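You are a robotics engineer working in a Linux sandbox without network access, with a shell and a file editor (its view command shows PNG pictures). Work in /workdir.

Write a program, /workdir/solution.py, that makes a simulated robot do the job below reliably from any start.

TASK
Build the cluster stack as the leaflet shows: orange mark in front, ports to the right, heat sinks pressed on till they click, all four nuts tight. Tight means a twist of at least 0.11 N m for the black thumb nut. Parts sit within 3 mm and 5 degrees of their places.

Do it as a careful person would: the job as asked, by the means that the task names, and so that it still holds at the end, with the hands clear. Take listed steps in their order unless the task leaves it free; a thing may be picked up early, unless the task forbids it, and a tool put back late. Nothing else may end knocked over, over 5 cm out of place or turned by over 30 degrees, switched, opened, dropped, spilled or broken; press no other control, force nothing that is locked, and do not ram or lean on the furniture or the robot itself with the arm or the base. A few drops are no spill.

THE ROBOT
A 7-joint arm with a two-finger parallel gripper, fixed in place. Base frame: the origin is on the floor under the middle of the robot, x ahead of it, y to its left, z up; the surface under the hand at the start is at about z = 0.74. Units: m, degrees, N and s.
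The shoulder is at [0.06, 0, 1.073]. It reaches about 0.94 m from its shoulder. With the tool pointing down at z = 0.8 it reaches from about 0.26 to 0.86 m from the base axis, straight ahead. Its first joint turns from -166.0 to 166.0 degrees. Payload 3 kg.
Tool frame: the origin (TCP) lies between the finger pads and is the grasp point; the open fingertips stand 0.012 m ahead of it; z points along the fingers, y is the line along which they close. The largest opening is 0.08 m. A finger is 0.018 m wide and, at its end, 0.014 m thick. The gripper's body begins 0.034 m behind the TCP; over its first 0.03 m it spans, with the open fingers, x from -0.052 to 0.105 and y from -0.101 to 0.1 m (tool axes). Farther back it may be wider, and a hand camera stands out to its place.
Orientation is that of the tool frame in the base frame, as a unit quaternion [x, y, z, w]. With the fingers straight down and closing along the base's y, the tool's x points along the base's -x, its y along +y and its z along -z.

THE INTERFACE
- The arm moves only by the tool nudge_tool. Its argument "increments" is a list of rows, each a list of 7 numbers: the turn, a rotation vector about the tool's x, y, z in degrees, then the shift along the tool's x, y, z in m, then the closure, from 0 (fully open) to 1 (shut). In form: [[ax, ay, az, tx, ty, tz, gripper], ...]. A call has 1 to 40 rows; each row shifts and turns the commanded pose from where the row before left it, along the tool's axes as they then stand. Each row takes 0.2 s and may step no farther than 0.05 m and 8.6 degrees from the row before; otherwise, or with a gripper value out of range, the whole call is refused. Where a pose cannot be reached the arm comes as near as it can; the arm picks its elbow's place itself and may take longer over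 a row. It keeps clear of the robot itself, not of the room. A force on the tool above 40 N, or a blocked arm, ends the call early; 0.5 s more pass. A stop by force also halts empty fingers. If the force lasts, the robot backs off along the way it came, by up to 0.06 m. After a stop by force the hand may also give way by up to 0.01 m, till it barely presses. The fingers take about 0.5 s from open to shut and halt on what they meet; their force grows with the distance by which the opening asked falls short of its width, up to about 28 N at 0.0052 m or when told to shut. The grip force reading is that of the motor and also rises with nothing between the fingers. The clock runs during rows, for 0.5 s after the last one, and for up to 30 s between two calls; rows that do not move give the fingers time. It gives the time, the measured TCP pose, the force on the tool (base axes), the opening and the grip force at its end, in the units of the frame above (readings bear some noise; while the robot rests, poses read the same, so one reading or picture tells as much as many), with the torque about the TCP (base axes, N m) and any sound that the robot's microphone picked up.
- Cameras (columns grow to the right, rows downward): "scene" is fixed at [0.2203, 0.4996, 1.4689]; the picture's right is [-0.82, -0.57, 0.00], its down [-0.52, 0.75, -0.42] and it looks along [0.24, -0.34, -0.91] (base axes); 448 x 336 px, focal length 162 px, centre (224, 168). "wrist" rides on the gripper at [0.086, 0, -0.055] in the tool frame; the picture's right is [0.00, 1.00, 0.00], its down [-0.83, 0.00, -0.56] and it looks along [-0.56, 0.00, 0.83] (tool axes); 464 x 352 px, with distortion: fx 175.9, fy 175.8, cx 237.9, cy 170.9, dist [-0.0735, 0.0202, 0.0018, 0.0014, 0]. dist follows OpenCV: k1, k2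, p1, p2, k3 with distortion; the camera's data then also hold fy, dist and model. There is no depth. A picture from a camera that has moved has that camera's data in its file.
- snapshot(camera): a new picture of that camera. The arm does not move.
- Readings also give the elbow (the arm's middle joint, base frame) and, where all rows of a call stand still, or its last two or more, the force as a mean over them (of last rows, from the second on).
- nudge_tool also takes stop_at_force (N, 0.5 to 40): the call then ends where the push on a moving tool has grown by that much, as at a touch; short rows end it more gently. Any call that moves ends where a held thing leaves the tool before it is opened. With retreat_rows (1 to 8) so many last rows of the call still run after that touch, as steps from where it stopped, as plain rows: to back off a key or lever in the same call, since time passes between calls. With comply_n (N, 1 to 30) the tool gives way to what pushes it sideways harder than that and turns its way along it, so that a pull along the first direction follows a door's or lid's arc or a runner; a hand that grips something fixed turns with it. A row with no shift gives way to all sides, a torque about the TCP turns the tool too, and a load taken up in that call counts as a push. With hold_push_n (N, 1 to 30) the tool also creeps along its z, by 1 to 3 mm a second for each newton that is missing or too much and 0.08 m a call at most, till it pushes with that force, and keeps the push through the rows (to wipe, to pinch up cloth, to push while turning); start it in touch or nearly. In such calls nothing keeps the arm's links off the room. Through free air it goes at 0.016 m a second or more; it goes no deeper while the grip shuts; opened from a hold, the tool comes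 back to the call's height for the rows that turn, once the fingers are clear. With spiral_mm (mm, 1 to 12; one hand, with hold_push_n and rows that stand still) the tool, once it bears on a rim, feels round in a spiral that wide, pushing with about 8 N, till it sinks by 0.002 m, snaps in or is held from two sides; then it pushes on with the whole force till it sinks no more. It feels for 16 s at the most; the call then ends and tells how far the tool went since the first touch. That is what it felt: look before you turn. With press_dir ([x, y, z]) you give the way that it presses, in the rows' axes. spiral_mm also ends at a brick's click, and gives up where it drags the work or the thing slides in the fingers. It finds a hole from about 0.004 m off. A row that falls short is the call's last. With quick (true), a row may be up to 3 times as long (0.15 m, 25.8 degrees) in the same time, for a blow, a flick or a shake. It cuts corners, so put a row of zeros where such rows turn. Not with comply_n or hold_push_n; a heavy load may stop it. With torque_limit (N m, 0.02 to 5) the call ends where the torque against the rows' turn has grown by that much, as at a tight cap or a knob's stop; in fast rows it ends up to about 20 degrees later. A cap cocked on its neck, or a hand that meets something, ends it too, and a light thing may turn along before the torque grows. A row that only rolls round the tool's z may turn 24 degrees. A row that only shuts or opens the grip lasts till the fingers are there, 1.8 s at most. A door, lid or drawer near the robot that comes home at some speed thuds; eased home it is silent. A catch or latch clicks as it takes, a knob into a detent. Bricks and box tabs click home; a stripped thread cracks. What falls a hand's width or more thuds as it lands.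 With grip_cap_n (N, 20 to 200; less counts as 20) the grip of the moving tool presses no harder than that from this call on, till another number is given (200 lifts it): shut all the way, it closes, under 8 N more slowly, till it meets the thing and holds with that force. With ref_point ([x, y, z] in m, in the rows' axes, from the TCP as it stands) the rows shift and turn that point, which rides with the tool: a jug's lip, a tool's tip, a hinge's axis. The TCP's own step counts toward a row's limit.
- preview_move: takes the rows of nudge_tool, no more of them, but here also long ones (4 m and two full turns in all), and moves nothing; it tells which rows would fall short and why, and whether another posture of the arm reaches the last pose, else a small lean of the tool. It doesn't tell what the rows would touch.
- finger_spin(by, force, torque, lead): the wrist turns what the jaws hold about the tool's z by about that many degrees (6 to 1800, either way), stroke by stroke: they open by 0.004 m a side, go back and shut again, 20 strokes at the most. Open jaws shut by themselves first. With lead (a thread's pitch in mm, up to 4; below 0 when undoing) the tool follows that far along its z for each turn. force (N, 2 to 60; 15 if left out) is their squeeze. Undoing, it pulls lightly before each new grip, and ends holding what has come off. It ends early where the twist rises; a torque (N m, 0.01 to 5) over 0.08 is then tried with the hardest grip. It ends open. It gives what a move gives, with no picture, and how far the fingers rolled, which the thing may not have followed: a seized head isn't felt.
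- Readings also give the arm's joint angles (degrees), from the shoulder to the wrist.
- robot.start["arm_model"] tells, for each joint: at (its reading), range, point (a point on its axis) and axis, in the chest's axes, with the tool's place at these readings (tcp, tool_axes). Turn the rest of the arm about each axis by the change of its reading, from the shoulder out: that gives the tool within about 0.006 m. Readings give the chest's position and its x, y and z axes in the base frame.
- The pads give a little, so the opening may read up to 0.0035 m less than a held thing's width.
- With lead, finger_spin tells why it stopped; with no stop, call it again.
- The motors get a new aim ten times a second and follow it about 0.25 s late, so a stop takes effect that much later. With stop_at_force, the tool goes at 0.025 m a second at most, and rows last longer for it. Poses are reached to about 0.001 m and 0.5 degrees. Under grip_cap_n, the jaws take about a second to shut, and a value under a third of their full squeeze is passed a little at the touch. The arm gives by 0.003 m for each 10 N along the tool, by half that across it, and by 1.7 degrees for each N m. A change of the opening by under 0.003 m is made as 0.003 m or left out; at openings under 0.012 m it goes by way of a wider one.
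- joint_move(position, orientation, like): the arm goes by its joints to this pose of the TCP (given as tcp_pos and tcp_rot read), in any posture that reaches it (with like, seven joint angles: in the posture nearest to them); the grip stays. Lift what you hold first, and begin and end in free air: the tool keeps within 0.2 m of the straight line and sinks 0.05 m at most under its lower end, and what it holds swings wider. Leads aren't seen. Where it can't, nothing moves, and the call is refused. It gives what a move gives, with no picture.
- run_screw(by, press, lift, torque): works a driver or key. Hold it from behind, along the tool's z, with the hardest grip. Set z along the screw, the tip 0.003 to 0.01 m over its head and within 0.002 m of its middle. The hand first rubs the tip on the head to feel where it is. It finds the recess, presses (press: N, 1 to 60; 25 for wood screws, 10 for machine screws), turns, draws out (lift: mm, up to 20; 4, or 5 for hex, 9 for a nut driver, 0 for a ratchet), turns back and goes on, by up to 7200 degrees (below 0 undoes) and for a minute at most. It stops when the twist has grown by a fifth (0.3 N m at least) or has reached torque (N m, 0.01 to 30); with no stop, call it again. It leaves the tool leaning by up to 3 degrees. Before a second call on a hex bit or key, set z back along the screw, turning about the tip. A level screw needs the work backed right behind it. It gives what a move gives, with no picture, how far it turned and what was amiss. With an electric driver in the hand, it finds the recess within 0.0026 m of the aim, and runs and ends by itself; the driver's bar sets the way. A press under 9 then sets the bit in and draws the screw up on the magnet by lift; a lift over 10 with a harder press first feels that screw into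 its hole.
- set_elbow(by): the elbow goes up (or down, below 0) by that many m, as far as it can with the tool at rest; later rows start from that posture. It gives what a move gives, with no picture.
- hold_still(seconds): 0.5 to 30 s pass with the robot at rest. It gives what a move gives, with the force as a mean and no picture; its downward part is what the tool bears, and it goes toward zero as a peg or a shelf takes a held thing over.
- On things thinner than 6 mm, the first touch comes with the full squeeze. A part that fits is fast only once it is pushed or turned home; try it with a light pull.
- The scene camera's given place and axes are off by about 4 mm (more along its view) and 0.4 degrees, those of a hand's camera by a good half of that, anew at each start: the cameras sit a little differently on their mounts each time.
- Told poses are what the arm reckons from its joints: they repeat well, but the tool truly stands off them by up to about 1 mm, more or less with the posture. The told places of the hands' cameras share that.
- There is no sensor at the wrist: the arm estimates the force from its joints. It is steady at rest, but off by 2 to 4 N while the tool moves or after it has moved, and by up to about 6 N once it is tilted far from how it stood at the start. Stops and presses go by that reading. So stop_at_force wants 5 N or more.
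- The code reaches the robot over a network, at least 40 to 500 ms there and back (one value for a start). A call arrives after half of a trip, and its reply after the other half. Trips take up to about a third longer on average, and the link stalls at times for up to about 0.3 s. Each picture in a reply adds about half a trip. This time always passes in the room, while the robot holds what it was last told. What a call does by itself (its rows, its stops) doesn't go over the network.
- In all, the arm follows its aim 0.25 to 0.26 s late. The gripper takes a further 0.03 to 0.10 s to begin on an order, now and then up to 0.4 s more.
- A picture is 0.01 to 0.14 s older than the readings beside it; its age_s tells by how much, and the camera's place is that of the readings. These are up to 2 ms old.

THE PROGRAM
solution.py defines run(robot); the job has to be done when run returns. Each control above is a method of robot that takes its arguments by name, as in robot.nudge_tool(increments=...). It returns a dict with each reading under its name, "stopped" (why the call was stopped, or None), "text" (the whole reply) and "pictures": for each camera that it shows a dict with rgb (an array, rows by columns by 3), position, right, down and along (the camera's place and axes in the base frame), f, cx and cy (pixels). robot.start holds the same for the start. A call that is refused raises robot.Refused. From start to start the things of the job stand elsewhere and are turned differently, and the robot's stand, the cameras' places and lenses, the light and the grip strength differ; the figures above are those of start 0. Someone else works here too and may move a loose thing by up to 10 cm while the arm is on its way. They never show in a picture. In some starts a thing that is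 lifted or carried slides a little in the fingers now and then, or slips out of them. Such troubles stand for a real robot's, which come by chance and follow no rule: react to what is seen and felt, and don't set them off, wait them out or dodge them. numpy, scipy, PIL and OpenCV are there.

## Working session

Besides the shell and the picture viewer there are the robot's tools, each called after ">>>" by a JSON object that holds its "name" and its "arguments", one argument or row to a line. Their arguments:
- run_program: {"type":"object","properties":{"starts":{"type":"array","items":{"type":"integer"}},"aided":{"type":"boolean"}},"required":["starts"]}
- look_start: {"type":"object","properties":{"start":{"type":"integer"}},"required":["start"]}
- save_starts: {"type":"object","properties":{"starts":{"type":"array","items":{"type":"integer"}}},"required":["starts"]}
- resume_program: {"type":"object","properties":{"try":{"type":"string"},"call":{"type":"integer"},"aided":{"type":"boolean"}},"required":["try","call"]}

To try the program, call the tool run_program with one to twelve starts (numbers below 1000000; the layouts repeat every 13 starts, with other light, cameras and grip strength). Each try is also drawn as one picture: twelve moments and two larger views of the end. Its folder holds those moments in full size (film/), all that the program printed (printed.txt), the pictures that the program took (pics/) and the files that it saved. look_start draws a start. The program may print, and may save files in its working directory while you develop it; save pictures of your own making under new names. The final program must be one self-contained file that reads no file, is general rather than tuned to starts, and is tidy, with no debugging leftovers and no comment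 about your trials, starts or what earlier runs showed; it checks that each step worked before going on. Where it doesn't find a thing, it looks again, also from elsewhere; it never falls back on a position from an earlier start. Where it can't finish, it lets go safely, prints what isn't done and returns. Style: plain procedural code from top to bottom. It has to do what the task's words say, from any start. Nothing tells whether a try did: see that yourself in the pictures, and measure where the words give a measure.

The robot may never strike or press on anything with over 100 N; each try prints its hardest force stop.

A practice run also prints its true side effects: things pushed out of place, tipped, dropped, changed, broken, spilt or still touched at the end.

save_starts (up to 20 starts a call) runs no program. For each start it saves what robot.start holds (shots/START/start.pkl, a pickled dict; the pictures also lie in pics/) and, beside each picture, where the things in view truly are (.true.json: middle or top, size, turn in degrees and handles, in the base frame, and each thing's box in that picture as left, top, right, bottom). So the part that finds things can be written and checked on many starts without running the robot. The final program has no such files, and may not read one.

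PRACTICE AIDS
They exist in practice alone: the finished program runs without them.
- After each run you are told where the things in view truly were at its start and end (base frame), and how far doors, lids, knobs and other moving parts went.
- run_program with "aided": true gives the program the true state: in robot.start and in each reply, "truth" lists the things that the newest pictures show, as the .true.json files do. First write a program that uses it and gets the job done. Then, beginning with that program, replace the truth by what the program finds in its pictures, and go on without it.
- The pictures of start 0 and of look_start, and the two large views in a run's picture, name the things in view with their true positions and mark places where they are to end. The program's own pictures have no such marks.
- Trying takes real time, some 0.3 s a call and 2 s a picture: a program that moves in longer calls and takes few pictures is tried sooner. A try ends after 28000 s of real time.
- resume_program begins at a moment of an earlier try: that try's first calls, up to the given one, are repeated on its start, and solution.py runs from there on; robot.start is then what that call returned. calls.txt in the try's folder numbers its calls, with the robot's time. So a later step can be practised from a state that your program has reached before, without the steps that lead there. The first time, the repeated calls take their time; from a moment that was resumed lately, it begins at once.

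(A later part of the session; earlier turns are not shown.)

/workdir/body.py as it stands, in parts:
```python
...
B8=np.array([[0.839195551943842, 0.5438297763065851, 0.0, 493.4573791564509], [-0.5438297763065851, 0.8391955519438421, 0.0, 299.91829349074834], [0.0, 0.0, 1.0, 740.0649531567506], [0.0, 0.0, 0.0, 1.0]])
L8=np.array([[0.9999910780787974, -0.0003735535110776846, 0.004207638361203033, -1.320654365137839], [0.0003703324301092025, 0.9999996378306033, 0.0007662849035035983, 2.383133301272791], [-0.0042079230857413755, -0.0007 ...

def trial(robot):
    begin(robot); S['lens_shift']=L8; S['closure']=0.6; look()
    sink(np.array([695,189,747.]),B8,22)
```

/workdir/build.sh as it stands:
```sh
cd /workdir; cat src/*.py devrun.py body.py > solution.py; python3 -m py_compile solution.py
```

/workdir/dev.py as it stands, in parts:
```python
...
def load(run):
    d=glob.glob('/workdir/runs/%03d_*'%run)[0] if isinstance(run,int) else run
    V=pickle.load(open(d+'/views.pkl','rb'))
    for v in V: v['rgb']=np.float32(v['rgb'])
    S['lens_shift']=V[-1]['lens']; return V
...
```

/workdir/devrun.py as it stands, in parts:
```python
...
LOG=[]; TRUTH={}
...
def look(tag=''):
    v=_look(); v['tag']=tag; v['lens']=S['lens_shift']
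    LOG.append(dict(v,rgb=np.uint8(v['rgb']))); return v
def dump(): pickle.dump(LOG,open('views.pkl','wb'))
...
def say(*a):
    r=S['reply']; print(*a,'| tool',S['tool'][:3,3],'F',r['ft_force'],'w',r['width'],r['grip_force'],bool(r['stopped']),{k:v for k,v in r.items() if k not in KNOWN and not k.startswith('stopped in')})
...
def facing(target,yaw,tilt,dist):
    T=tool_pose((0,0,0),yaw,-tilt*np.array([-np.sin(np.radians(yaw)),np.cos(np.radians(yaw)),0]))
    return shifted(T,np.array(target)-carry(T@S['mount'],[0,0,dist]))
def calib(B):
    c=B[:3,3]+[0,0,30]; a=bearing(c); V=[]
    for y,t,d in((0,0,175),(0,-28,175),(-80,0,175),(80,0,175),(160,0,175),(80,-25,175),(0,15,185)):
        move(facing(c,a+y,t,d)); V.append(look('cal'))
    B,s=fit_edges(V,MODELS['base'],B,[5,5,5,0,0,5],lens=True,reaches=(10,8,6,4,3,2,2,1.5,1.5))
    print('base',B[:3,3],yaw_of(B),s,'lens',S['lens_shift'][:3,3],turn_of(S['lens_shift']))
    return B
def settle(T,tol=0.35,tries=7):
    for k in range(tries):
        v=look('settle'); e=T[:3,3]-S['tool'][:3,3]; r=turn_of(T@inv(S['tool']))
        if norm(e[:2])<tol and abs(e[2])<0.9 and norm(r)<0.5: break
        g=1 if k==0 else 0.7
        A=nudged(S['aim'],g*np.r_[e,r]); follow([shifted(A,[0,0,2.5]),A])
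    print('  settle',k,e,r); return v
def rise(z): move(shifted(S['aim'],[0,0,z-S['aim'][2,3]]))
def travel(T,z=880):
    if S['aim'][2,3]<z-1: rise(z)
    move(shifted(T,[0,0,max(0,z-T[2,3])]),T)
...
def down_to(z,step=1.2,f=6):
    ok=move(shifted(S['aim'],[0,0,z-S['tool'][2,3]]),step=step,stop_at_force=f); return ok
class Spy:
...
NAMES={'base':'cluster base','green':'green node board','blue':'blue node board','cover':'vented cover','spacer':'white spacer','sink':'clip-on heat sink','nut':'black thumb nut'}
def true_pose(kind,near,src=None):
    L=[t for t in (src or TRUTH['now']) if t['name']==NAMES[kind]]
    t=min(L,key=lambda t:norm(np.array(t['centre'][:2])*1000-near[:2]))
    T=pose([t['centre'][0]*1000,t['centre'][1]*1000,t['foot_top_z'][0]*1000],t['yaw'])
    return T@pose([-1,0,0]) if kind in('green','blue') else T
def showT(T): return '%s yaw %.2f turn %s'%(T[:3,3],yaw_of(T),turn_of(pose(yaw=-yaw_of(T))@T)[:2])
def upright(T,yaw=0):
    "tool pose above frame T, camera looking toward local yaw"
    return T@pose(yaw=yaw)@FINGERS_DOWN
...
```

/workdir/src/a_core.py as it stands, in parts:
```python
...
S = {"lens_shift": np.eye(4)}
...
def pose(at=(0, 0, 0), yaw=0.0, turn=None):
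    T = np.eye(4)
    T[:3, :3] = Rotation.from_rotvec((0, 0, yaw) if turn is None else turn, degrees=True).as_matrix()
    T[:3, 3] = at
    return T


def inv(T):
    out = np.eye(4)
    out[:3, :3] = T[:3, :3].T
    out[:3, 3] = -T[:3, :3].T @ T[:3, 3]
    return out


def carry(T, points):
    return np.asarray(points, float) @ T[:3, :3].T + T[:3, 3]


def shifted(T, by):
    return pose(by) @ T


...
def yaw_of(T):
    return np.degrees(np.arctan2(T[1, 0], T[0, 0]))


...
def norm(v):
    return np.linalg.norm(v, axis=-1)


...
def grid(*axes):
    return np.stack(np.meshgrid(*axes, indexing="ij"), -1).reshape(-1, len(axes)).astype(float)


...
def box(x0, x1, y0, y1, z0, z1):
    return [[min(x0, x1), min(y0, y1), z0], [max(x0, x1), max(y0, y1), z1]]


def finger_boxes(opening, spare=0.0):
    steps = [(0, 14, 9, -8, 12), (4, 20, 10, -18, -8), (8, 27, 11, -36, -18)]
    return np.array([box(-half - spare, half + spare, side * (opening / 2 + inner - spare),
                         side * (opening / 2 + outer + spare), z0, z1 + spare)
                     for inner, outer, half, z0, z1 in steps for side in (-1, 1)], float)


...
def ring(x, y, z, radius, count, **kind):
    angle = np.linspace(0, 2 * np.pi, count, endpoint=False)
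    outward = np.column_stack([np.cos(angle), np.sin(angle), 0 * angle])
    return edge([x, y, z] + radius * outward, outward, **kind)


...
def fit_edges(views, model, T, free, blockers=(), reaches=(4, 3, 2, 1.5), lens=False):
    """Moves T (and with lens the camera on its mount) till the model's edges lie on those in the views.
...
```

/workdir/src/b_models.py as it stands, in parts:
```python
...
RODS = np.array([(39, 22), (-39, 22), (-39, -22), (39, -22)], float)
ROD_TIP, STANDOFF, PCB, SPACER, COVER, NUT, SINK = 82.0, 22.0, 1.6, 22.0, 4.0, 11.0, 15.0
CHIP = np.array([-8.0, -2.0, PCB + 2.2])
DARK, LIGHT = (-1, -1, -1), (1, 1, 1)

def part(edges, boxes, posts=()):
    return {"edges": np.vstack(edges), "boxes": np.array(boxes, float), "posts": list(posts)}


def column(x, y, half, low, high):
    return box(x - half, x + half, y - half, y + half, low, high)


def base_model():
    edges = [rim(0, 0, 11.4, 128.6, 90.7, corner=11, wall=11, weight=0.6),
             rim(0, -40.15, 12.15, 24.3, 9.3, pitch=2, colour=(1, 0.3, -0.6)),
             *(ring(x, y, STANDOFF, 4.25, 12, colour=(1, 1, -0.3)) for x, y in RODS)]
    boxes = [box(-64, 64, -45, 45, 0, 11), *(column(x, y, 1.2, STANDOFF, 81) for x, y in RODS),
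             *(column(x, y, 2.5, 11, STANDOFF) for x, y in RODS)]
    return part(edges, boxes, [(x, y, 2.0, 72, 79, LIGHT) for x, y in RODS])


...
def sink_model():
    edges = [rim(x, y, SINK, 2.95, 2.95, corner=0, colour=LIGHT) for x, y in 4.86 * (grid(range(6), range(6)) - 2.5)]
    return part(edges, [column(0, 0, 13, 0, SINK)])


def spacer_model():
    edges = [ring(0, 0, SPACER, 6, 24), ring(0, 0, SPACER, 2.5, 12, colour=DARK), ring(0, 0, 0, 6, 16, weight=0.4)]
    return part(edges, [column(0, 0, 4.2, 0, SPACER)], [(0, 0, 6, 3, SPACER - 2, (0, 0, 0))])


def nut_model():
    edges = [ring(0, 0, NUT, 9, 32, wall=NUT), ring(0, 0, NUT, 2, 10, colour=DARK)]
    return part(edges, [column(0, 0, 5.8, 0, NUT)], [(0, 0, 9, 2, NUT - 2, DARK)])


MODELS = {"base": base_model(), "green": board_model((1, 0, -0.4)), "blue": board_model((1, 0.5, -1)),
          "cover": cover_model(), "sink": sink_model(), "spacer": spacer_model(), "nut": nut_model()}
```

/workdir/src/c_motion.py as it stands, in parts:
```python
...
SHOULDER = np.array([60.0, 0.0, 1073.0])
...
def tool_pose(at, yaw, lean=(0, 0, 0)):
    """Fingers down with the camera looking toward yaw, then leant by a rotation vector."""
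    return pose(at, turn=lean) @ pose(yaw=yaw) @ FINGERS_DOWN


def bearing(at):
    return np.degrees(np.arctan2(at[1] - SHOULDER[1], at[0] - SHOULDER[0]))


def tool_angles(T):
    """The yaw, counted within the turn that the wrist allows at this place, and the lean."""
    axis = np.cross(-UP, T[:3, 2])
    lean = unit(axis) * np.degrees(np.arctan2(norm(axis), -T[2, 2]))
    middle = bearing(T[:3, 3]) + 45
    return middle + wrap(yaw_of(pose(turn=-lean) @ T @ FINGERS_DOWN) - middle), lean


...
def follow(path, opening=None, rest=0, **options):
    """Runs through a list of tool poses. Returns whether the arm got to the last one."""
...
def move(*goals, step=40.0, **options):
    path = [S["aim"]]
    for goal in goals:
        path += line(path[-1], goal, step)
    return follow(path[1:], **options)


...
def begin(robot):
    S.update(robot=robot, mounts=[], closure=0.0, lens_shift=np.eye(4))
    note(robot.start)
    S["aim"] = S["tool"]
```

View /workdir/runs/012_start8/film.png

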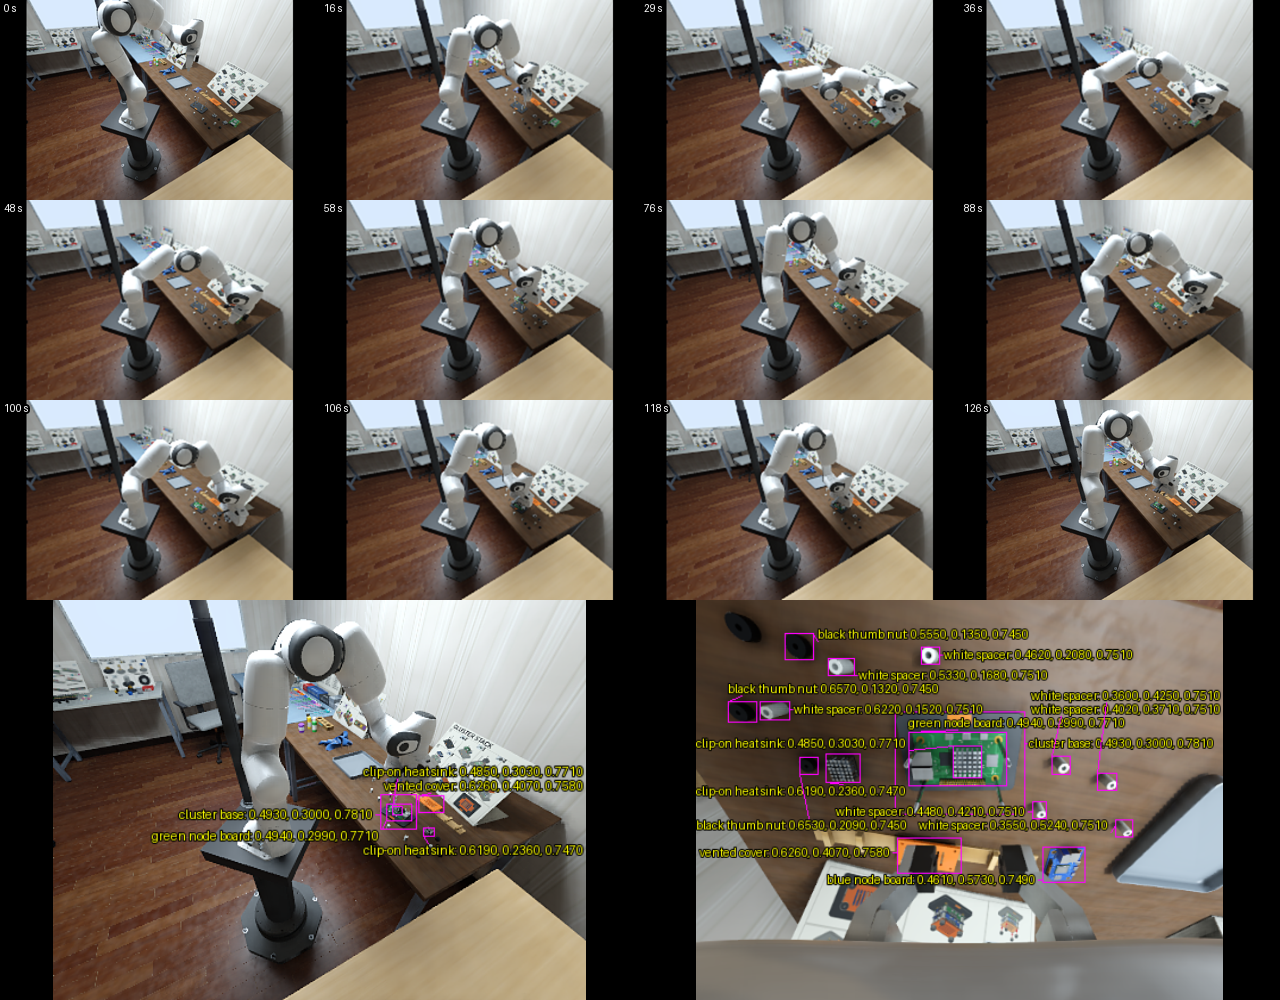

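```bash
cd /workdir && python3 - <<'E'
s=open('lib10.py').read()
open('body.py','w').write(s+'''
def trial(robot):
    begin(robot); S['lens_shift']=L8; S['closure']=0.8; look(); B=B8
    rise(880)
    pts=[(x,y) for x in (-22,-28,-36,-46,-56) for y in (0,25,50,85)]+[(x,y) for x in (22,30,45,65,85,103) for y in (0,18,35,60)]+[(0,90),(0,100),(0,106),(-40,-25),(-40,-50),(65,-18),(65,-35),(85,-35)]
    for x,y in pts:
        best=None
        for k,rod in enumerate(RODS):
            for yaw in range(-80,181,10):
                T=tool_pose((0,0,0),bearing(B[:3,3])+yaw); p=carry(B,[*rod,82])
                T=shifted(T,p-carry(T,[x,y,-25])); o=np.delete(carry(inv(T)@B,np.c_[RODS,[82]*4]),k,0)
                if x==0: sc=(np.abs(o[:,1])-abs(y)).min()
                else: sc=(np.sign(x)*o[:,0]-abs(x)).min()+(0 if x<0 else 0.3*(np.abs(o[:,1])-abs(y)).min())
                tcp=carry(inv(B),T[:3,3]); 
                if best is None or sc>best[0]: best=(sc,T,k,tcp)
        sc,T,k,tcp=best
        move(shifted(T,[0,0,875-T[2,3]])); move(T); settle(T,0.8,2)
        low=740+(27 if abs(tcp[0])<90 and abs(tcp[1])<70 else 15)
        ok=down_to(max(low,767),2,5); look(); r=carry(inv(S['tool'])@B,np.c_[RODS,[82]*4])
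        print('probe',(x,y),'free' if ok else 'HIT',r[k], '' if ok else np.delete(r,k,0)[:,:2].round().tolist())
        rise(875); look(); N=true_pose('base',B[:3,3])
        if norm(N[:3,3]-B[:3,3])>1.5 or abs(yaw_of(N)-yaw_of(B))>1.2: B=N; print('base moved')
''')
s=open('devrun.py').read()
s=s.replace("    print('  settle',k,e,r); return v","    return v")
open('devrun.py','w').write(s)
E
sh build.sh
```

```text
(no output)
```

>>> {"name": "resume_program", "arguments": {
  "try": "010_start8",
  "call": 16,
  "aided": true
}}

```text
start 8: the program ran to its end; ended at 595 s after 458 calls; force stops 0; side effects: none; picture: runs/013_start8/film.png
truly, at the start (base frame, m): cluster base middle [0.493, 0.3, 0.781], turned -33.0 degrees; green node board middle [0.768, 0.222, 0.749], turned -125.0 degrees; white spacer middle [0.622, 0.152, 0.751], turned 108.0 degrees; white spacer middle [0.462, 0.208, 0.751], turned 154.0 degrees; white spacer middle [0.448, 0.421, 0.751], turned 164.0 degrees; white spacer middle [0.402, 0.371, 0.751], turned 146.0 degrees; blue node board middle [0.461, 0.573, 0.749], turned -121.0 degrees; white spacer middle [0.355, 0.524, 0.751], turned -116.0 degrees; white spacer middle [0.549, 0.548, 0.751], turned 104.0 degrees; white spacer middle [0.533, 0.168, 0.751], turned -174.0 degrees; white spacer middle [0.36, 0.425, 0.751], turned 50.0 degrees; vented cover middle [0.626, 0.407, 0.758], turned -45.0 degrees; clip-on heat sink middle [0.619, 0.236, 0.747], turned -36.0 degrees; clip-on heat sink middle [0.695, 0.189, 0.747], turned -59.0 degrees; black thumb nut middle [0.555, 0.135, 0.745], turned -105.0 degrees; black thumb nut middle [0.653, 0.209, 0.745], turned 86.0 degrees
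truly, at the end (base frame, m): cluster base middle [0.493, 0.3, 0.781], turned -34.0 degrees; green node board middle [0.768, 0.222, 0.749], turned -125.0 degrees; white spacer middle [0.448, 0.421, 0.751], turned 164.0 degrees; white spacer middle [0.402, 0.371, 0.751], turned 146.0 degrees; blue node board middle [0.461, 0.573, 0.749], turned -121.0 degrees; white spacer middle [0.355, 0.524, 0.751], turned -116.0 degrees; white spacer middle [0.549, 0.548, 0.751], turned 104.0 degrees; white spacer middle [0.36, 0.425, 0.751], turned 50.0 degrees; vented cover middle [0.626, 0.407, 0.758], turned -45.0 degrees; clip-on heat sink middle [0.619, 0.236, 0.747], turned -36.0 degrees; clip-on heat sink middle [0.695, 0.189, 0.747], turned -59.0 degrees; board rest middle [0.626, 0.407, 0.748], turned -45.0 degrees; grey tray middle [0.244, 0.64, 0.752], turned -45.0 degrees; cluster leaflet middle [0.753, 0.56, 0.873], turned -54.0 degrees

probe (-28, 0) HIT [-28.52   0.83 -45.78] [[-70.0, -65.0], [-107.0, -42.0], [-66.0, 24.0]]
probe (-28, 25) free [-27.09  24.72 -55.66] 
probe (-28, 50) free [-28.38  50.28 -55.17] 
probe (-28, 85) free [-28.08  85.11 -55.3 ] 
probe (-36, 0) HIT [-36.38  -0.44 -44.77] [[-115.0, -43.0], [-74.0, 23.0], [-78.0, -66.0]]
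probe (-36, 25) free [-36.17  24.73 -54.27] 
probe (-36, 50) free [-36.06  49.97 -54.95] 
probe (-36, 85) HIT [-35.01  85.63 -47.45] [[-114.0, 44.0], [-72.0, 109.0], [-77.0, 20.0]]
probe (-46, 0) HIT [-46.29   0.35 -44.98] [[-88.0, -66.0], [-125.0, -42.0], [-83.0, 24.0]]
probe (-46, 25) free [-46.8   24.47 -54.77] 
probe (-46, 50) free [-46.62  50.58 -54.86] 
probe (-46, 85) free [-46.43  85.52 -54.68] 
probe (-56, 0) free [-56.21   0.67 -54.67] 
probe (-56, 25) free [-55.84  25.34 -55.06] 
probe (-56, 50) free [-55.52  50.74 -54.64] 
probe (-56, 85) free [-55.81  85.38 -55.45] 
probe (22, 0) free [ 21.72  -0.15 -55.91] 
probe (22, 18) free [ 22.04  17.65 -56.49] 
probe (22, 35) free [ 22.57  34.89 -54.98] 
probe (22, 60) free [ 21.97  59.44 -55.92] 
probe (30, 0) free [ 30.18   0.44 -55.09] 
probe (30, 18) free [ 30.5   18.   -55.73] 
probe (30, 35) free [ 30.27  34.69 -55.08] 
probe (30, 60) HIT [ 30.22  59.71 -54.67] [[72.0, 126.0], [109.0, 102.0], [67.0, 36.0]]
probe (45, 0) free [ 44.91   0.31 -55.5 ] 
probe (45, 18) free [ 44.85  18.54 -54.68] 
probe (45, 35) free [ 45.31  35.3  -54.67] 
probe (45, 60) free [ 44.25  60.12 -56.19] 
probe (65, 0) free [ 64.87   0.84 -54.92] 
probe (65, 18) free [ 65.06  18.12 -54.75] 
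probe (65, 35) free [ 64.56  34.19 -55.69] 
probe (65, 60) free [ 64.8   59.51 -54.94] 
probe (85, 0) free [ 85.12  -0.7  -55.52] 
probe (85, 18) free [ 85.45  17.28 -54.98] 
probe (85, 35) free [ 85.02  35.95 -54.73] 
probe (85, 60) free [ 84.46  60.72 -55.33] 
probe (103, 0) free [102.47   0.22 -55.73] 
probe (103, 18) free [103.38  18.   -55.53] 
probe (103, 35) free [103.28  35.22 -55.48] 
probe (103, 60) free [102.9   60.12 -56.09] 
probe (0, 90) HIT [ -0.42  89.84 -34.06] [[-66.0, 131.0], [-43.0, 169.0], [23.0, 127.0]]
probe (0, 100) HIT [ -0.58 101.91 -45.92] [[-66.0, 144.0], [-43.0, 181.0], [23.0, 139.0]]
probe (0, 106) free [ -0.46 104.98 -55.25] 
probe (-40, -25) free [-39.93 -25.31 -55.26] 
probe (-40, -50) free [-40.41 -49.56 -56.02] 
probe (65, -18) free [ 65.19 -18.31 -55.59] 
probe (65, -35) free [ 65.53 -34.35 -54.67] 
probe (85, -35) HIT [ 85.88 -34.68 -47.34] [[122.0, -104.0], [125.0, -14.0], [161.0, -83.0]]
```

```bash
cd /workdir && head -5 runs/013_start8/printed.txt
cat > body.py <<'E'
def run(robot):
    try: trial(Spy(robot))
    finally: dump()
def trial(robot):
    begin(robot); look('start'); ALLT={}
    def keep():
        for t in TRUTH['now']: ALLT[(t['name'],tuple(t['centre']))]=t
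        LOG[-1]['truth']=TRUTH['now']
    keep()
    def at(b,r,z): return np.array([60+r*np.cos(np.radians(b)),r*np.sin(np.radians(b)),z])
    for b in (-15,10,35,60,85):
        T=tool_pose(at(b,540,1010),b,-8*np.array([-np.sin(np.radians(b)),np.cos(np.radians(b)),0])); move(T); look('far'); keep()
    B=true_pose('base',np.zeros(2),list(ALLT.values())); move(tool_pose([B[0,3],B[1,3],1000],bearing(B[:3,3]))); B=calib(B)
    C=true_pose('cover',np.zeros(2),list(ALLT.values())); b0=bearing(C[:3,3]); rise(930)
    for r,t,bs in ((530,-25,(-30,-15,0,15,30)),(680,-10,(26,13,0,-13,-26))):
        for b in bs:
            b+=b0; T=tool_pose(at(b,r,930),b,t*np.array([np.sin(np.radians(b)),-np.cos(np.radians(b)),0])*-1*-1*-1*-1*np.sign(1)*-1); move(T); look('mid'); keep()
    pickle.dump(list(ALLT.values()),open('truth.pkl','wb'))
E
python3 - <<'E'
s=open('/workdir/body.py').read()
s=s.replace("T=tool_pose(at(b,r,930),b,t*np.array([np.sin(np.radians(b)),-np.cos(np.radians(b)),0])*-1*-1*-1*-1*np.sign(1)*-1)","T=tool_pose(at(b,r,930),b,-t*np.array([-np.sin(np.radians(b)),np.cos(np.radians(b)),0]))")
open('/workdir/body.py','w').write(s)
E
sh build.sh; python3 - <<'E'
from dev import *
V=load(10); S['mount']=inv(V[0]['tool'])@V[0]['told']
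for t in (8,-10,-25):
    T=tool_pose((0,0,0),0,-t*np.array([0,1,0.])); print(t,(T@S['mount'])[:3,2],(T@S['mount'])[:3,3])
E
```

```text
probe (-22, 0) free [-22.36   0.15 -55.26] 
probe (-22, 25) free [-21.95  25.54 -56.19] 
probe (-22, 50) free [-22.08  50.68 -55.24] 
probe (-22, 85) free [-22.4   85.73 -54.81] 
probe (-28, 0) HIT [-28.52   0.83 -45.78] [[-70.0, -65.0], [-107.0, -42.0], [-66.0, 24.0]]
8 [ 0.67 -0.   -0.74] [-92.4   -0.3   41.65]
-10 [ 0.41 -0.   -0.91] [-75.    -0.3   68.16]
-25 [ 0.16 -0.   -0.99] [-54.81  -0.3   85.25]
```

```bash
cd /workdir && python3 - <<'E'
s=open('src/b_models.py').read()
s=s.replace('''def part(edges, boxes, posts=()):
    return {"edges": np.vstack(edges), "boxes": np.array(boxes, float), "posts": list(posts)}
''','''def skin(boxes, pitch=4.0):
    """Points on the faces of boxes."""
    parts = []
    for low, high in np.array(boxes, float):
        points = grid(*(np.linspace(a, b, int(np.ceil((b - a) / pitch)) + 1) for a, b in zip(low, high)))
        parts.append(points[np.any((points == low) | (points == high), axis=1)])
    return np.vstack(parts)


def drum(x, y, radius, low, high):
    heights = np.linspace(low, high, int((high - low) / 4) + 2)
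    return np.vstack([[x, y, high], *(ring(x, y, z, radius, max(4, round(2 * radius)))[:, :3] for z in heights)])


def part(edges, boxes, posts=(), hull=None):
    """Edges to fit, boxes that hide what lies behind them, upright round posts, and points to keep clear of."""
    return {"edges": np.vstack(edges), "boxes": np.array(boxes, float), "posts": list(posts),
            "hull": skin(boxes) if hull is None else hull}
''')
s=s.replace('''    return part(edges, boxes, [(x, y, 2.0, 72, 79, LIGHT) for x, y in RODS])''','''    hull = np.vstack([skin([box(-65, 65, -46, 46, 0, 12)], 6), *(drum(x, y, 2, STANDOFF, ROD_TIP) for x, y in RODS),
                      *(drum(x, y, 4.5, 12, STANDOFF) for x, y in RODS)])
    return part(edges, boxes, [(x, y, 2.0, 72, 79, LIGHT) for x, y in RODS], hull)''')
s=s.replace("[(0, 0, 6, 3, SPACER - 2, (0, 0, 0))])","[(0, 0, 6, 3, SPACER - 2, (0, 0, 0))], drum(0, 0, 6, 0, SPACER))")
s=s.replace("[(0, 0, 9, 2, NUT - 2, DARK)])","[(0, 0, 9, 2, NUT - 2, DARK)], drum(0, 0, 9, 0, NUT))")
s=s.replace("return part(edges, [column(0, 0, 13, 0, SINK)])","return part(edges, [column(0, 0, 13.5, 0, SINK)])")
open('src/b_models.py','w').write(s)
E
cat > src/d_room.py <<'E'


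# ---------------------------------------------------------------- keeping clear and in reach

BODY = np.array([box(-18, 18, -104, 104, -300, -33), box(-33, 33, -104, 104, -300, -57),
                 box(-54, 0, -21, 21, -300, -44), box(0, 106, -28, 28, -300, -57),
                 box(68, 106, -24, 24, -300, -36), box(-60, 60, -60, 60, -300, -110)], float)
CORNERS = grid((0, 1), (0, 1), (0, 1))


def hand_boxes(opening):
    fingers = finger_boxes(opening)
    fingers[:, 0, 2] = -36
    return np.concatenate([fingers, BODY])


def gap_to(boxes, points):
    """The least distance between points and boxes; below 0 where a point is inside."""
    beyond = np.maximum(boxes[:, 0] - points[:, None], points[:, None] - boxes[:, 1])
    return np.min(norm(np.maximum(beyond, 0)) + np.minimum(beyond.max(-1), 0), initial=99.0)


def clearance(tool, opening, points):
    local = carry(inv(tool), points)
    near = (np.abs(local[:, 0] - 25) < 110) & (np.abs(local[:, 1]) < 130) & (local[:, 2] < 40)
    return gap_to(hand_boxes(opening), local[near])


def over_table(tool, opening):
    """How far the hand's lowest corner is above the table."""
    boxes = hand_boxes(opening)
    corners = boxes[:, :1] + CORNERS * (boxes[:, 1:] - boxes[:, :1])
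    return carry(tool, corners)[..., 2].min() - S["table"]


def reach_left(tool):
    """How much farther the wrist could go from the shoulder; -99 where the last joint runs out of turn."""
    if abs(tool_angles(tool)[0] - bearing(tool[:3, 3]) - 45) > 138:
        return -99.0
    way = tool[:3, 3] - 207 * tool[:3, 2] - SHOULDER
    along = way @ tool[:3, 2]
    return 717 - np.hypot(along, norm(way - along * tool[:3, 2]) - 88)


def obstacles(*but):
    hulls = [carry(thing["pose"], MODELS[thing["kind"]]["hull"]) for thing in S["things"]
             if not any(thing is other for other in but)]
    return np.vstack([np.zeros((0, 3)), *hulls])
E
cat > body.py <<'E'
def run(robot):
    try: trial(Spy(robot))
    finally: dump()
def best(cands,opening,pts):
    sc=[min(clearance(T,opening,pts),8)+min(reach_left(T),20)-abs(tool_angles(T)[0]-bearing(T[:3,3])-20)/200 for T in cands]
    T=cands[int(np.argmax(sc))]; print('   grasp clear %.1f reach %.0f'%(clearance(T,opening,pts),reach_left(T))); return T
def grab(grasp,opening):
    travel(shifted(grasp,[0,0,45])); move(shifted(grasp,[0,0,25]),opening=opening); settle(shifted(grasp,[0,0,25]),0.5,3)
    down_to(grasp[2,3],2,7); look('before'); follow([S['aim']],opening=0); say('closed'); look('closed')
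def held(kind,H,free,ref=None):
    v=look('held'+kind); F,s=fit_edges([v],MODELS[kind],S['tool']@H,free)
    print('   held',kind,showT(inv(S['tool']@H)@F),'%.2f'%s, '' if ref is None else showT(inv(ref)@F)); return inv(S['tool'])@F
def meas(t,free):
    c=t['pose'][:3,3]+[0,0,10]; a=bearing(c); V=[]; rise(880)
    for y,tl,d in((0,0,190),(70,0,190),(-70,0,190)):
        move(facing(c,a+y,tl,d)); V.append(look(t['kind']))
    T=true_pose(t['kind'],c); F,s=fit_edges(V,MODELS[t['kind']],T,free,reaches=(4,3,2,1.5,1.5))
    print(t['kind'],'true',showT(T),'fit',showT(F),'%.2f'%s); t['pose']=F; return F
def board(t,B,z):
    G=meas(t,[3,3,2,2,2,3]); kind=t['kind']
    grasp=best([g for g in (upright(G@pose([37.5,0,PCB+4.5+12]),yaw) for yaw in (90,-90)) if reach_left(B@inv(G)@g)>0],30,obstacles(t))
    grab(grasp,30); H=inv(S['tool'])@G; rise(800); H=held(kind,H,[2,2,2,3,3,3])
    goal=B@pose([0,0,ROD_TIP+4])@inv(H)
    travel(shifted(goal,[0,0,15])); move(goal); settle(goal,0.3)
    down_to(S['tool'][2,3]-(ROD_TIP+4-z),1.5,7); say('seat')
    follow([S['aim']],opening=28); rise(880); t['pose']=B@pose([0,0,z])
def sink(t,B,z):
    G=meas(t,[3,3,2,0,0,3])
    grasp=best([upright(G@pose([0,0,5+12]),y) for y in (0,90,180,270)],36,obstacles(t))
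    grab(grasp,36); H=inv(S['tool'])@G; rise(800); H=held('sink',H,[2,2,1,0,0,2])
    goal=best([B@pose([*CHIP[:2],z+3.2],y)@inv(H) for y in (0,90,180,270)],33,obstacles(t))
    travel(shifted(goal,[0,0,8])); settle(shifted(goal,[0,0,8]),0.4)
    down_to(goal[2,3]-3,1,7); A=S['aim']
    for k in range(14):
        follow([shifted(S['aim'],[0,0,-1.5])],rest=2)
        if 'heard' in S['reply'] or S['reply']['ft_force'][2]>26: break
    say('press'); follow([A]); follow([S['aim']],opening=33); rise(880); t['pose']=B@pose([*CHIP[:2],z+2])
def spacer(t,B,rod,z,off=(0,0)):
    G=pose(meas(t,[3,3,2,0,0,0])[:3,3])
    grasp=best([upright(G@pose([0,0,SPACER-9+12]),y) for y in range(0,360,10)],22,obstacles(t))
    grab(grasp,22); H=inv(S['tool'])@G; rise(800); held('spacer',H,[2,2,1,0,0,0])
    goal=best([B@pose([*rod,z+6],y)@inv(H) for y in range(0,360,10)],18,obstacles(t)); goal=shifted(goal,[*off,ROD_TIP+4-z-6])
    travel(shifted(goal,[0,0,10])); move(goal); settle(goal,0.25)
    ok=down_to(S['tool'][2,3]-(ROD_TIP+4-z)+6,1.5,7); say('seat',off); held('spacer',H,[2,2,2,0,0,0],B)
    if not ok:
        goal=shifted(goal,[-off[0],-off[1],0]); rise(goal[2,3]); move(goal); settle(goal,0.25); ok=down_to(S['tool'][2,3]-(ROD_TIP+4-z)+6,1.5,7); say('seat2')
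    follow([S['aim']],opening=18); rise(880); t['pose']=B@pose([*rod,z])
def rebase(B):
    c=B[:3,3]+[0,0,30]; a=bearing(c); V=[]; rise(880)
    for y in (-70,20,110): move(facing(c,a+y,0,180)); V.append(look('base'))
    bl=[(t['pose'],MODELS[t['kind']]['boxes']) for t in S['things'][1:]]
    F,s=fit_edges(V,MODELS['base'],B,[3,3,0,0,0,3],bl,reaches=(6,4,3,2,1.5)); print('base',showT(F),'%.2f'%s); S['things'][0]['pose']=F; return F
def trial(robot):
    begin(robot); look(); S['table']=740
    st=robot.start['truth']; S['things']=[{'kind':k,'pose':true_pose(k,np.array(t['centre'])*1000,st)} for k in NAMES for t in st if t['name']==NAMES[k]]
    S['things']+=[{'kind':'nut','pose':pose(p)} for p in ((657,132,740),(582,102,740))]
    P=lambda kind:[t for t in S['things'] if t['kind']==kind]
    B=P('base')[0]['pose']
    move(tool_pose([B[0,3],B[1,3],950],bearing(B[:3,3])))
    B=calib(B)
    N=pose(B[:3,3]+[25,50,0],-45-90+90-0)@pose(yaw=-35)
    g=best([upright(B@pose([x,0,60]),y) for x in (-39,39) for y in (0,180)],62,obstacles(P('base')[0]))
    travel(shifted(g,[0,0,45])); move(shifted(g,[0,0,40]),opening=62); down_to(g[2,3],2,7); follow([S['aim']],opening=0,rest=3); say('rods'); H=inv(g)@B
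    move(shifted(S['aim'],[0,0,15]),step=3,rest=4); say('lift'); print(S['reply']['mean force'],S['reply']['ft_torque']); held('base',H,[3,3,3,5,5,5])
    move(shifted(N@inv(H),[0,0,15]),step=8); held('base',H,[3,3,3,5,5,5]); down_to(g[2,3],1.5,7); say('down'); follow([S['aim']],opening=62); rise(880)
    B=rebase(N)
    board(P('green')[0],B,22); sink(P('sink')[1],B,22)
    sp=P('spacer')
    for k in range(4): spacer(sp[k],B,RODS[k],23.6,[(0,0),(1,0),(0,1.4),(-1.8,0)][k]); B=rebase(B)
    board(P('blue')[0],B,45.6); sink(P('sink')[0],B,45.6)
    for k in range(4): spacer(sp[k+4],B,RODS[k],47.2,[(0,-2.2),(2.6,0),(0,0),(0,0)][k]); B=rebase(B)
    pickle.dump({k:S[k] for k in ('things','lens_shift','mounts')},open('state.pkl','wb'))
E
cp body.py body14.py; sh build.sh
```

```text
(no output)
```

>>> {"name": "run_program", "arguments": {
  "starts": [8],
  "aided": true
}}

```text
start 8: the program ran to its end; ended at 670 s after 524 calls; force stops 0; side effects: none; picture: runs/014_start8/film.png
truly, at the start (base frame, m): cluster base middle [0.493, 0.3, 0.781], turned -33.0 degrees; green node board middle [0.768, 0.222, 0.749], turned -125.0 degrees; white spacer middle [0.622, 0.152, 0.751], turned 108.0 degrees; white spacer middle [0.462, 0.208, 0.751], turned 154.0 degrees; white spacer middle [0.448, 0.421, 0.751], turned 164.0 degrees; white spacer middle [0.402, 0.371, 0.751], turned 146.0 degrees; blue node board middle [0.461, 0.573, 0.749], turned -121.0 degrees; white spacer middle [0.355, 0.524, 0.751], turned -116.0 degrees; white spacer middle [0.549, 0.548, 0.751], turned 104.0 degrees; white spacer middle [0.533, 0.168, 0.751], turned -174.0 degrees; white spacer middle [0.36, 0.425, 0.751], turned 50.0 degrees; vented cover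 middle [0.626, 0.407, 0.758], turned -45.0 degrees; clip-on heat sink middle [0.619, 0.236, 0.747], turned -36.0 degrees; clip-on heat sink middle [0.695, 0.189, 0.747], turned -59.0 degrees; black thumb nut middle [0.555, 0.135, 0.745], turned -105.0 degrees; black thumb nut middle [0.653, 0.209, 0.745], turned 86.0 degrees
truly, at the end (base frame, m): cluster base middle [0.498, 0.304, 0.781], turned -41.0 degrees; green node board middle [0.52, 0.348, 0.761], turned -79.0 degrees; white spacer middle [0.552, 0.316, 0.765], turned 139.0 degrees; white spacer middle [0.537, 0.396, 0.765], turned 167.0 degrees; white spacer middle [0.497, 0.388, 0.765], turned -89.0 degrees; blue node board middle [0.513, 0.34, 0.781], turned -88.0 degrees; white spacer middle [0.55, 0.314, 0.787], turned -144.0 degrees; white spacer middle [0.535, 0.395, 0.787], turned 96.0 degrees; white spacer middle [0.49, 0.382, 0.788], turned -113.0 degrees; white spacer middle [0.503, 0.303, 0.793], turned 40.0 degrees; vented cover middle [0.626, 0.407, 0.758], turned -45.0 degrees; clip-on heat sink middle [0.516, 0.357, 0.785], turned -169.0 degrees; black thumb nut middle [0.555, 0.135, 0.745], turned -105.0 degrees; board rest middle [0.626, 0.407, 0.748], turned -45.0 degrees; cluster leaflet middle [0.753, 0.56, 0.873], turned -54.0 degrees; grey tray middle [0.244, 0.64, 0.752], turned -45.0 degrees
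osed | tool [619.6 236.5 757.1] F [-0.1, -1.3, -0.7] w 0.0262 28.7 False {}
   held sink [-0.3   0.15 -0.21] yaw 0.05 turn [-0. -0.] 0.92 
   grasp clear 4.6 reach 222
press | tool [519.2 360.1 793. ] F [3.1, -0.6, 17.9] w 0.0262 28.7 False {}
spacer true [355. 524. 740.] yaw -116.00 turn [0. 0.] fit [355.58 523.19 739.57] yaw -116.00 turn [0. 0.] 0.96
   grasp clear 38.6 reach 194
closed | tool [356.  523.8 763.7] F [2.0, -1.4, -1.6] w 0.0109 29.7 False {}
   held spacer [0.58 0.25 0.05] yaw 0.00 turn [-0.  0.] 0.87 
   grasp clear 2.9 reach 219
seat (0, -2.2) | tool [550.6 314.3 818. ] F [2.1, -1.2, -2.0] w 0.0109 29.1 False {}
   held spacer [ 0.49  0.14 -0.22] yaw -0.00 turn [-0.  0.] 0.98 [41.46 22.43 53.92] yaw 49.79 turn [-0.    0.06]
base [519.83 351.54 739.8 ] yaw -77.59 turn [0. 0.] 0.28
spacer true [549. 548. 740.] yaw 104.00 turn [0. 0.] fit [549.15 547.19 739.71] yaw 104.00 turn [0. 0.] 0.92
   grasp clear 51.9 reach 63
closed | tool [549.  547.4 764.6] F [1.5, 0.8, -1.6] w 0.0111 28.7 False {}
   held spacer [ 0.2   0.02 -0.  ] yaw 0.00 turn [0. 0.] 0.92 
   grasp clear 7.4 reach 187
seat (2.6, 0) | tool [535.9 394.5 817.3] F [2.1, -1.1, -2.6] w 0.0111 29.2 False {}
   held spacer [ 0.29  0.14 -0.14] yaw -0.00 turn [ 0. -0.] 0.96 [-38.54  25.31  52.58] yaw 69.84 turn [-0.11  0.05]
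base [520.46 350.53 739.8 ] yaw -79.37 turn [0. 0.] 0.29
spacer true [533. 168. 740.] yaw -174.00 turn [0. 0.] fit [533.48 167.48 739.44] yaw -174.00 turn [0. 0.] 0.98
   grasp clear 10.7 reach 291
closed | tool [533.1 167.8 764.9] F [1.9, -0.4, -3.1] w 0.0109 28.7 False {}
   held spacer [-0.14  0.46 -0.02] yaw -0.00 turn [ 0. -0.] 0.92 
   grasp clear 7.1 reach 225
seat (0, 0) | tool [491.2 384.9 818.3] F [0.9, -0.7, -2.2] w 0.0109 28.6 False {}
   held spacer [ 0.07  0.59 -0.17] yaw 0.00 turn [0. 0.] 0.96 [-39.62 -22.6   52.8 ] yaw 140.33 turn [0.1  0.05]
base [520.05 350.52 739.8 ] yaw -78.23 turn [0. 0.] 0.27
spacer true [360. 425. 740.] yaw 50.00 turn [0. 0.] fit [360.28 424.95 739.59] yaw 50.00 turn [0. 0.] 0.95
   grasp clear 25.6 reach 273
closed | tool [360.6 425.5 764.6] F [1.4, -0.8, -1.4] w 0.0107 29.4 False {}
   held spacer [ 0.56  0.16 -0.11] yaw -0.00 turn [0. 0.] 1.00 
   grasp clear 5.9 reach 261
seat (0, 0) | tool [506.9 308.4 818.1] F [1.8, -0.2, -3.4] w 0.0107 29.3 False {}
   held spacer [ 0.59  0.05 -0.09] yaw 0.00 turn [-0.  0.] 0.96 [ 38.96 -21.41  53.12] yaw 50.13 turn [ 0.04 -0.12]
base [520.38 350.79 739.8 ] yaw -77.37 turn [0. 0.] 0.27
```

```bash
cd /workdir && grep -v "grasp clear\|^closed\|^spacer true" runs/014_start8/printed.txt | cut -c1-170 | head -48
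```

```text
base [493.48 299.92 739.8 ] -32.941431730133765 0.948860135551448 lens [-1.26  1.99 -2.02] [-0.11  0.22  0.01]
rods | tool [526.3 278.6 800. ] F [1.7, -2.5, 1.0] w 0.0477 29.0 False {}
lift | tool [525.9 278.9 812.4] F [0.3, -1.1, -9.7] w 0.0477 28.9 False {}
[0.34, -0.79, -9.58] [-0.02, -0.14, 0.04]
   held base [ 1.02  1.58 -2.61] yaw -1.51 turn [-0.94 -1.36] 0.44 
   held base [-0.58  0.3   0.92] yaw -1.34 turn [-2.52 -0.3 ] 0.17 
down | tool [526.2 299.6 799.8] F [0.0, -1.6, -1.6] w 0.0 22.0 False {}
base [520.14 348.71 739.8 ] yaw -78.46 turn [0. 0.] 0.22
green true [768.57 222.82 740.  ] yaw -125.00 turn [0. 0.] fit [769.1  222.12 739.68] yaw -125.07 turn [0.09 0.07] 0.97
   held green [-0.35 -0.2   0.2 ] yaw -0.03 turn [ 0.   -0.15] 0.98 
seat | tool [527.6 312.7 788.1] F [-2.4, -1.8, -0.3] w 0.0206 28.8 True {}
sink true [695. 189. 740.] yaw -59.00 turn [0. 0.] fit [695.05 187.81 739.94] yaw -58.69 turn [0. 0.] 1.00
   held sink [-0.51  0.32 -0.22] yaw 0.03 turn [ 0. -0.] 0.96 
press | tool [518.6 355.6 785.4] F [-4.9, -6.7, 27.2] w 0.0262 28.7 False {}
   held spacer [ 0.74 -0.43  0.06] yaw 0.00 turn [-0.  0.] 0.96 
seat (0, 0) | tool [550.3 314.4 794.8] F [-0.7, -1.1, -0.7] w 0.0107 29.1 False {}
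   held spacer [ 0.62 -0.66  0.14] yaw 0.00 turn [-0.  0.] 0.91 [39.8  23.03 29.36] yaw 110.12 turn [-0.17 -0.28]
base [520.19 349.08 739.8 ] yaw -78.37 turn [0. 0.] 0.25
   held spacer [ 0.24  0.43 -0.01] yaw 0.00 turn [0. 0.] 0.92 
seat (1, 0) | tool [534.3 392.4 793.5] F [1.9, -0.5, -0.4] w 0.0109 28.8 False {}
   held spacer [ 0.33  0.27 -0.04] yaw 0.00 turn [-0. -0.] 1.00 [-39.59  23.3   29.13] yaw 90.06 turn [ 0.08 -0.21]
base [520.35 349.14 739.8 ] yaw -78.16 turn [0. 0.] 0.23
   held spacer [ 0.07 -0.24 -0.05] yaw 0.00 turn [0. 0.] 0.87 
seat (0, 1.4) | tool [490.7 386.  794.7] F [0.9, -1.3, 1.3] w 0.0109 29.2 False {}
   held spacer [ 0.23 -0.31 -0.21] yaw 0.00 turn [-0. -0.] 0.96 [-41.85 -21.12  29.16] yaw -169.85 turn [ 0.06 -0.06]
base [520.58 348.73 739.8 ] yaw -78.70 turn [0. 0.] 0.27
   held spacer [-0.68 -1.42 -0.34] yaw 0.00 turn [-0.  0.] 0.24 
seat (-1.8, 0) | tool [504.9 305.9 813.8] F [0.4, -1.5, -1.9] w 0.0 23.2 False {}
   held spacer [ 0.7  -0.53 -0.27] yaw 0.00 turn [0. 0.] 0.55 [ 40.11 -23.24  28.71] yaw 70.06 turn [-0.28 -0.05]
base [520.28 349.85 739.8 ] yaw -78.03 turn [0. 0.] 0.20
blue true [461.52 573.86 740.  ] yaw -121.00 turn [0. 0.] fit [462.14 572.98 739.93] yaw -120.35 turn [-0.02 -0.03] 0.96
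   held blue [-0.21 -0.29 -0.32] yaw -0.10 turn [-0.03  0.22] 0.97 
seat | tool [528.4 313.5 833.3] F [-1.9, -2.1, 0.8] w 0.0206 29.0 True {}
sink true [619. 236. 740.] yaw -36.00 turn [0. 0.] fit [619.71 235.75 739.6 ] yaw -35.98 turn [0. 0.] 1.00
   held sink [-0.3   0.15 -0.21] yaw 0.05 turn [-0. -0.] 0.92 
press | tool [519.2 360.1 793. ] F [3.1, -0.6, 17.9] w 0.0262 28.7 False {}
   held spacer [0.58 0.25 0.05] yaw 0.00 turn [-0.  0.] 0.87 
seat (0, -2.2) | tool [550.6 314.3 818. ] F [2.1, -1.2, -2.0] w 0.0109 29.1 False {}
   held spacer [ 0.49  0.14 -0.22] yaw -0.00 turn [-0.  0.] 0.98 [41.46 22.43 53.92] yaw 49.79 turn [-0.    0.06]
base [519.83 351.54 739.8 ] yaw -77.59 turn [0. 0.] 0.28
   held spacer [ 0.2   0.02 -0.  ] yaw 0.00 turn [0. 0.] 0.92 
seat (2.6, 0) | tool [535.9 394.5 817.3] F [2.1, -1.1, -2.6] w 0.0111 29.2 False {}
   held spacer [ 0.29  0.14 -0.14] yaw -0.00 turn [ 0. -0.] 0.96 [-38.54  25.31  52.58] yaw 69.84 turn [-0.11  0.05]
base [520.46 350.53 739.8 ] yaw -79.37 turn [0. 0.] 0.29
   held spacer [-0.14  0.46 -0.02] yaw -0.00 turn [ 0. -0.] 0.92 
seat (0, 0) | tool [491.2 384.9 818.3] F [0.9, -0.7, -2.2] w 0.0109 28.6 False {}
   held spacer [ 0.07  0.59 -0.17] yaw 0.00 turn [0. 0.] 0.96 [-39.62 -22.6   52.8 ] yaw 140.33 turn [0.1  0.05]
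base [520.05 350.52 739.8 ] yaw -78.23 turn [0. 0.] 0.27
```

```bash
cd /workdir
python3 - <<'E'
s=open('body14.py').read()
a=s.index("    N=pose(B[:3,3]+[25,50,0]"); b=s.index("    board(P('green')[0],B,22)")
s=s[:a]+"    S['things'][0]['pose']=B\n"+s[b:]
open('body.py','w').write(s); open('lib15.py','w').write(s[:s.index('def trial')])
E
sh build.sh
```

```text
(no output)
```

>>> {"name": "run_program", "arguments": {
  "starts": [8],
  "aided": true
}}

```text
start 8: the program ran to its end; ended at 657 s after 540 calls; force stops 0; side effects: none; picture: runs/015_start8/film.png
truly, at the start (base frame, m): cluster base middle [0.493, 0.3, 0.781], turned -33.0 degrees; green node board middle [0.768, 0.222, 0.749], turned -125.0 degrees; white spacer middle [0.622, 0.152, 0.751], turned 108.0 degrees; white spacer middle [0.462, 0.208, 0.751], turned 154.0 degrees; white spacer middle [0.448, 0.421, 0.751], turned 164.0 degrees; white spacer middle [0.402, 0.371, 0.751], turned 146.0 degrees; blue node board middle [0.461, 0.573, 0.749], turned -121.0 degrees; white spacer middle [0.355, 0.524, 0.751], turned -116.0 degrees; white spacer middle [0.549, 0.548, 0.751], turned 104.0 degrees; white spacer middle [0.533, 0.168, 0.751], turned -174.0 degrees; white spacer middle [0.36, 0.425, 0.751], turned 50.0 degrees; vented cover middle [0.626, 0.407, 0.758], turned -45.0 degrees; clip-on heat sink middle [0.619, 0.236, 0.747], turned -36.0 degrees; clip-on heat sink middle [0.695, 0.189, 0.747], turned -59.0 degrees; black thumb nut middle [0.555, 0.135, 0.745], turned -105.0 degrees; black thumb nut middle [0.653, 0.209, 0.745], turned 86.0 degrees
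truly, at the end (base frame, m): cluster base middle [0.493, 0.3, 0.781], turned -34.0 degrees; green node board middle [0.494, 0.299, 0.771], turned -34.0 degrees; white spacer middle [0.537, 0.297, 0.774], turned 149.0 degrees; white spacer middle [0.513, 0.261, 0.774], turned -43.0 degrees; blue node board middle [0.494, 0.299, 0.794], turned -34.0 degrees; white spacer middle [0.538, 0.297, 0.798], turned -139.0 degrees; white spacer middle [0.473, 0.34, 0.798], turned 131.0 degrees; white spacer middle [0.448, 0.303, 0.798], turned 123.0 degrees; white spacer middle [0.514, 0.26, 0.798], turned 26.0 degrees; vented cover middle [0.626, 0.407, 0.758], turned -45.0 degrees; clip-on heat sink middle [0.485, 0.302, 0.795], turned -124.0 degrees; black thumb nut middle [0.555, 0.135, 0.745], turned -105.0 degrees; board rest middle [0.626, 0.407, 0.748], turned -45.0 degrees; cluster leaflet middle [0.753, 0.56, 0.873], turned -54.0 degrees
4.7 reach 280
press | tool [486.  303.  804.3] F [-4.0, -5.9, 19.2] w 0.0262 29.3 False {'heard': 'snap'}
spacer true [355. 524. 740.] yaw -116.00 turn [0. 0.] fit [355.6  523.21 739.55] yaw -116.00 turn [0. 0.] 0.96
   grasp clear 38.6 reach 194
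closed | tool [355.4 523.9 763.5] F [1.0, -1.2, -1.0] w 0.0109 29.3 False {}
   held spacer [0.24 0.59 0.  ] yaw 0.00 turn [ 0. -0.] 0.96 
   grasp clear 3.1 reach 240
seat (0, -2.2) | tool [537.8 296.4 822.8] F [1.3, 3.5, -3.4] w 0.0109 29.1 True {}
   held spacer [0.25 0.08 0.06] yaw -0.00 turn [0. 0.] 0.61 [39.24 21.26 59.33] yaw 10.21 turn [-0.04  0.26]
seat2 | tool [538.4 297.  817.4] F [1.1, -1.1, -2.5] w 0.0109 29.3 False {}
base [493.68 299.59 739.76] yaw -33.41 turn [0. 0.] 0.83
spacer true [549. 548. 740.] yaw 104.00 turn [0. 0.] fit [548.93 547.08 739.7 ] yaw 104.00 turn [0. 0.] 0.95
   grasp clear 56.1 reach 63
closed | tool [548.5 547.2 764.5] F [0.5, -0.9, -1.3] w 0.0111 28.8 False {}
   held spacer [-0.06  0.26 -0.09] yaw 0.00 turn [0. 0.] 0.84 
   grasp clear 7.0 reach 268
seat (2.6, 0) | tool [476.1 339.8 846.9] F [1.1, -0.6, -2.6] w 0.0111 29.0 True {}
   held spacer [-0.05  0.54 -0.28] yaw 0.00 turn [0. 0.] 0.91 [-37.07  24.6   81.94] yaw 59.87 turn [-0.  0.]
seat2 | tool [473.  339.5 818.2] F [1.0, -0.6, -0.8] w 0.0111 28.8 False {}
base [493.74 299.45 739.76] yaw -33.54 turn [0. 0.] 0.87
spacer true [533. 168. 740.] yaw -174.00 turn [0. 0.] fit [533.66 167.65 739.47] yaw -174.00 turn [0. 0.] 0.96
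   grasp clear 10.9 reach 290
closed | tool [534.3 167.6 764.3] F [2.1, -1.1, -0.2] w 0.0109 28.6 False {}
   held spacer [ 1.12  0.18 -0.08] yaw -0.00 turn [ 0. -0.] 1.00 
   grasp clear 6.7 reach 311
seat (0, 0) | tool [448.7 302.5 817.5] F [1.9, 0.4, -2.1] w 0.0109 28.8 False {}
   held spacer [1.13 0.02 0.15] yaw -0.00 turn [-0.  0.] 0.67 [-37.99 -21.85  52.74] yaw -29.95 turn [ 0.32 -0.04]
base [494.1  299.15 739.76] yaw -34.36 turn [0. 0.] 0.84
spacer true [360. 425. 740.] yaw 50.00 turn [0. 0.] fit [360.31 425.02 739.67] yaw 50.00 turn [0. 0.] 0.93
   grasp clear 29.5 reach 273
closed | tool [360.7 425.  764.2] F [1.7, 0.0, -1.3] w 0.0107 29.3 False {}
   held spacer [ 0.59 -0.01 -0.12] yaw -0.00 turn [ 0. -0.] 0.96 
   grasp clear 5.4 reach 279
seat (0, 0) | tool [514.1 259.3 817.2] F [0.7, -0.9, -1.0] w 0.0107 29.3 False {}
   held spacer [ 0.64 -0.1  -0.09] yaw 0.00 turn [0. 0.] 0.75 [ 39.36 -21.67  52.65] yaw 10.19 turn [-0.02 -0.12]
base [494.   299.39 739.76] yaw -33.90 turn [0. 0.] 0.85
```

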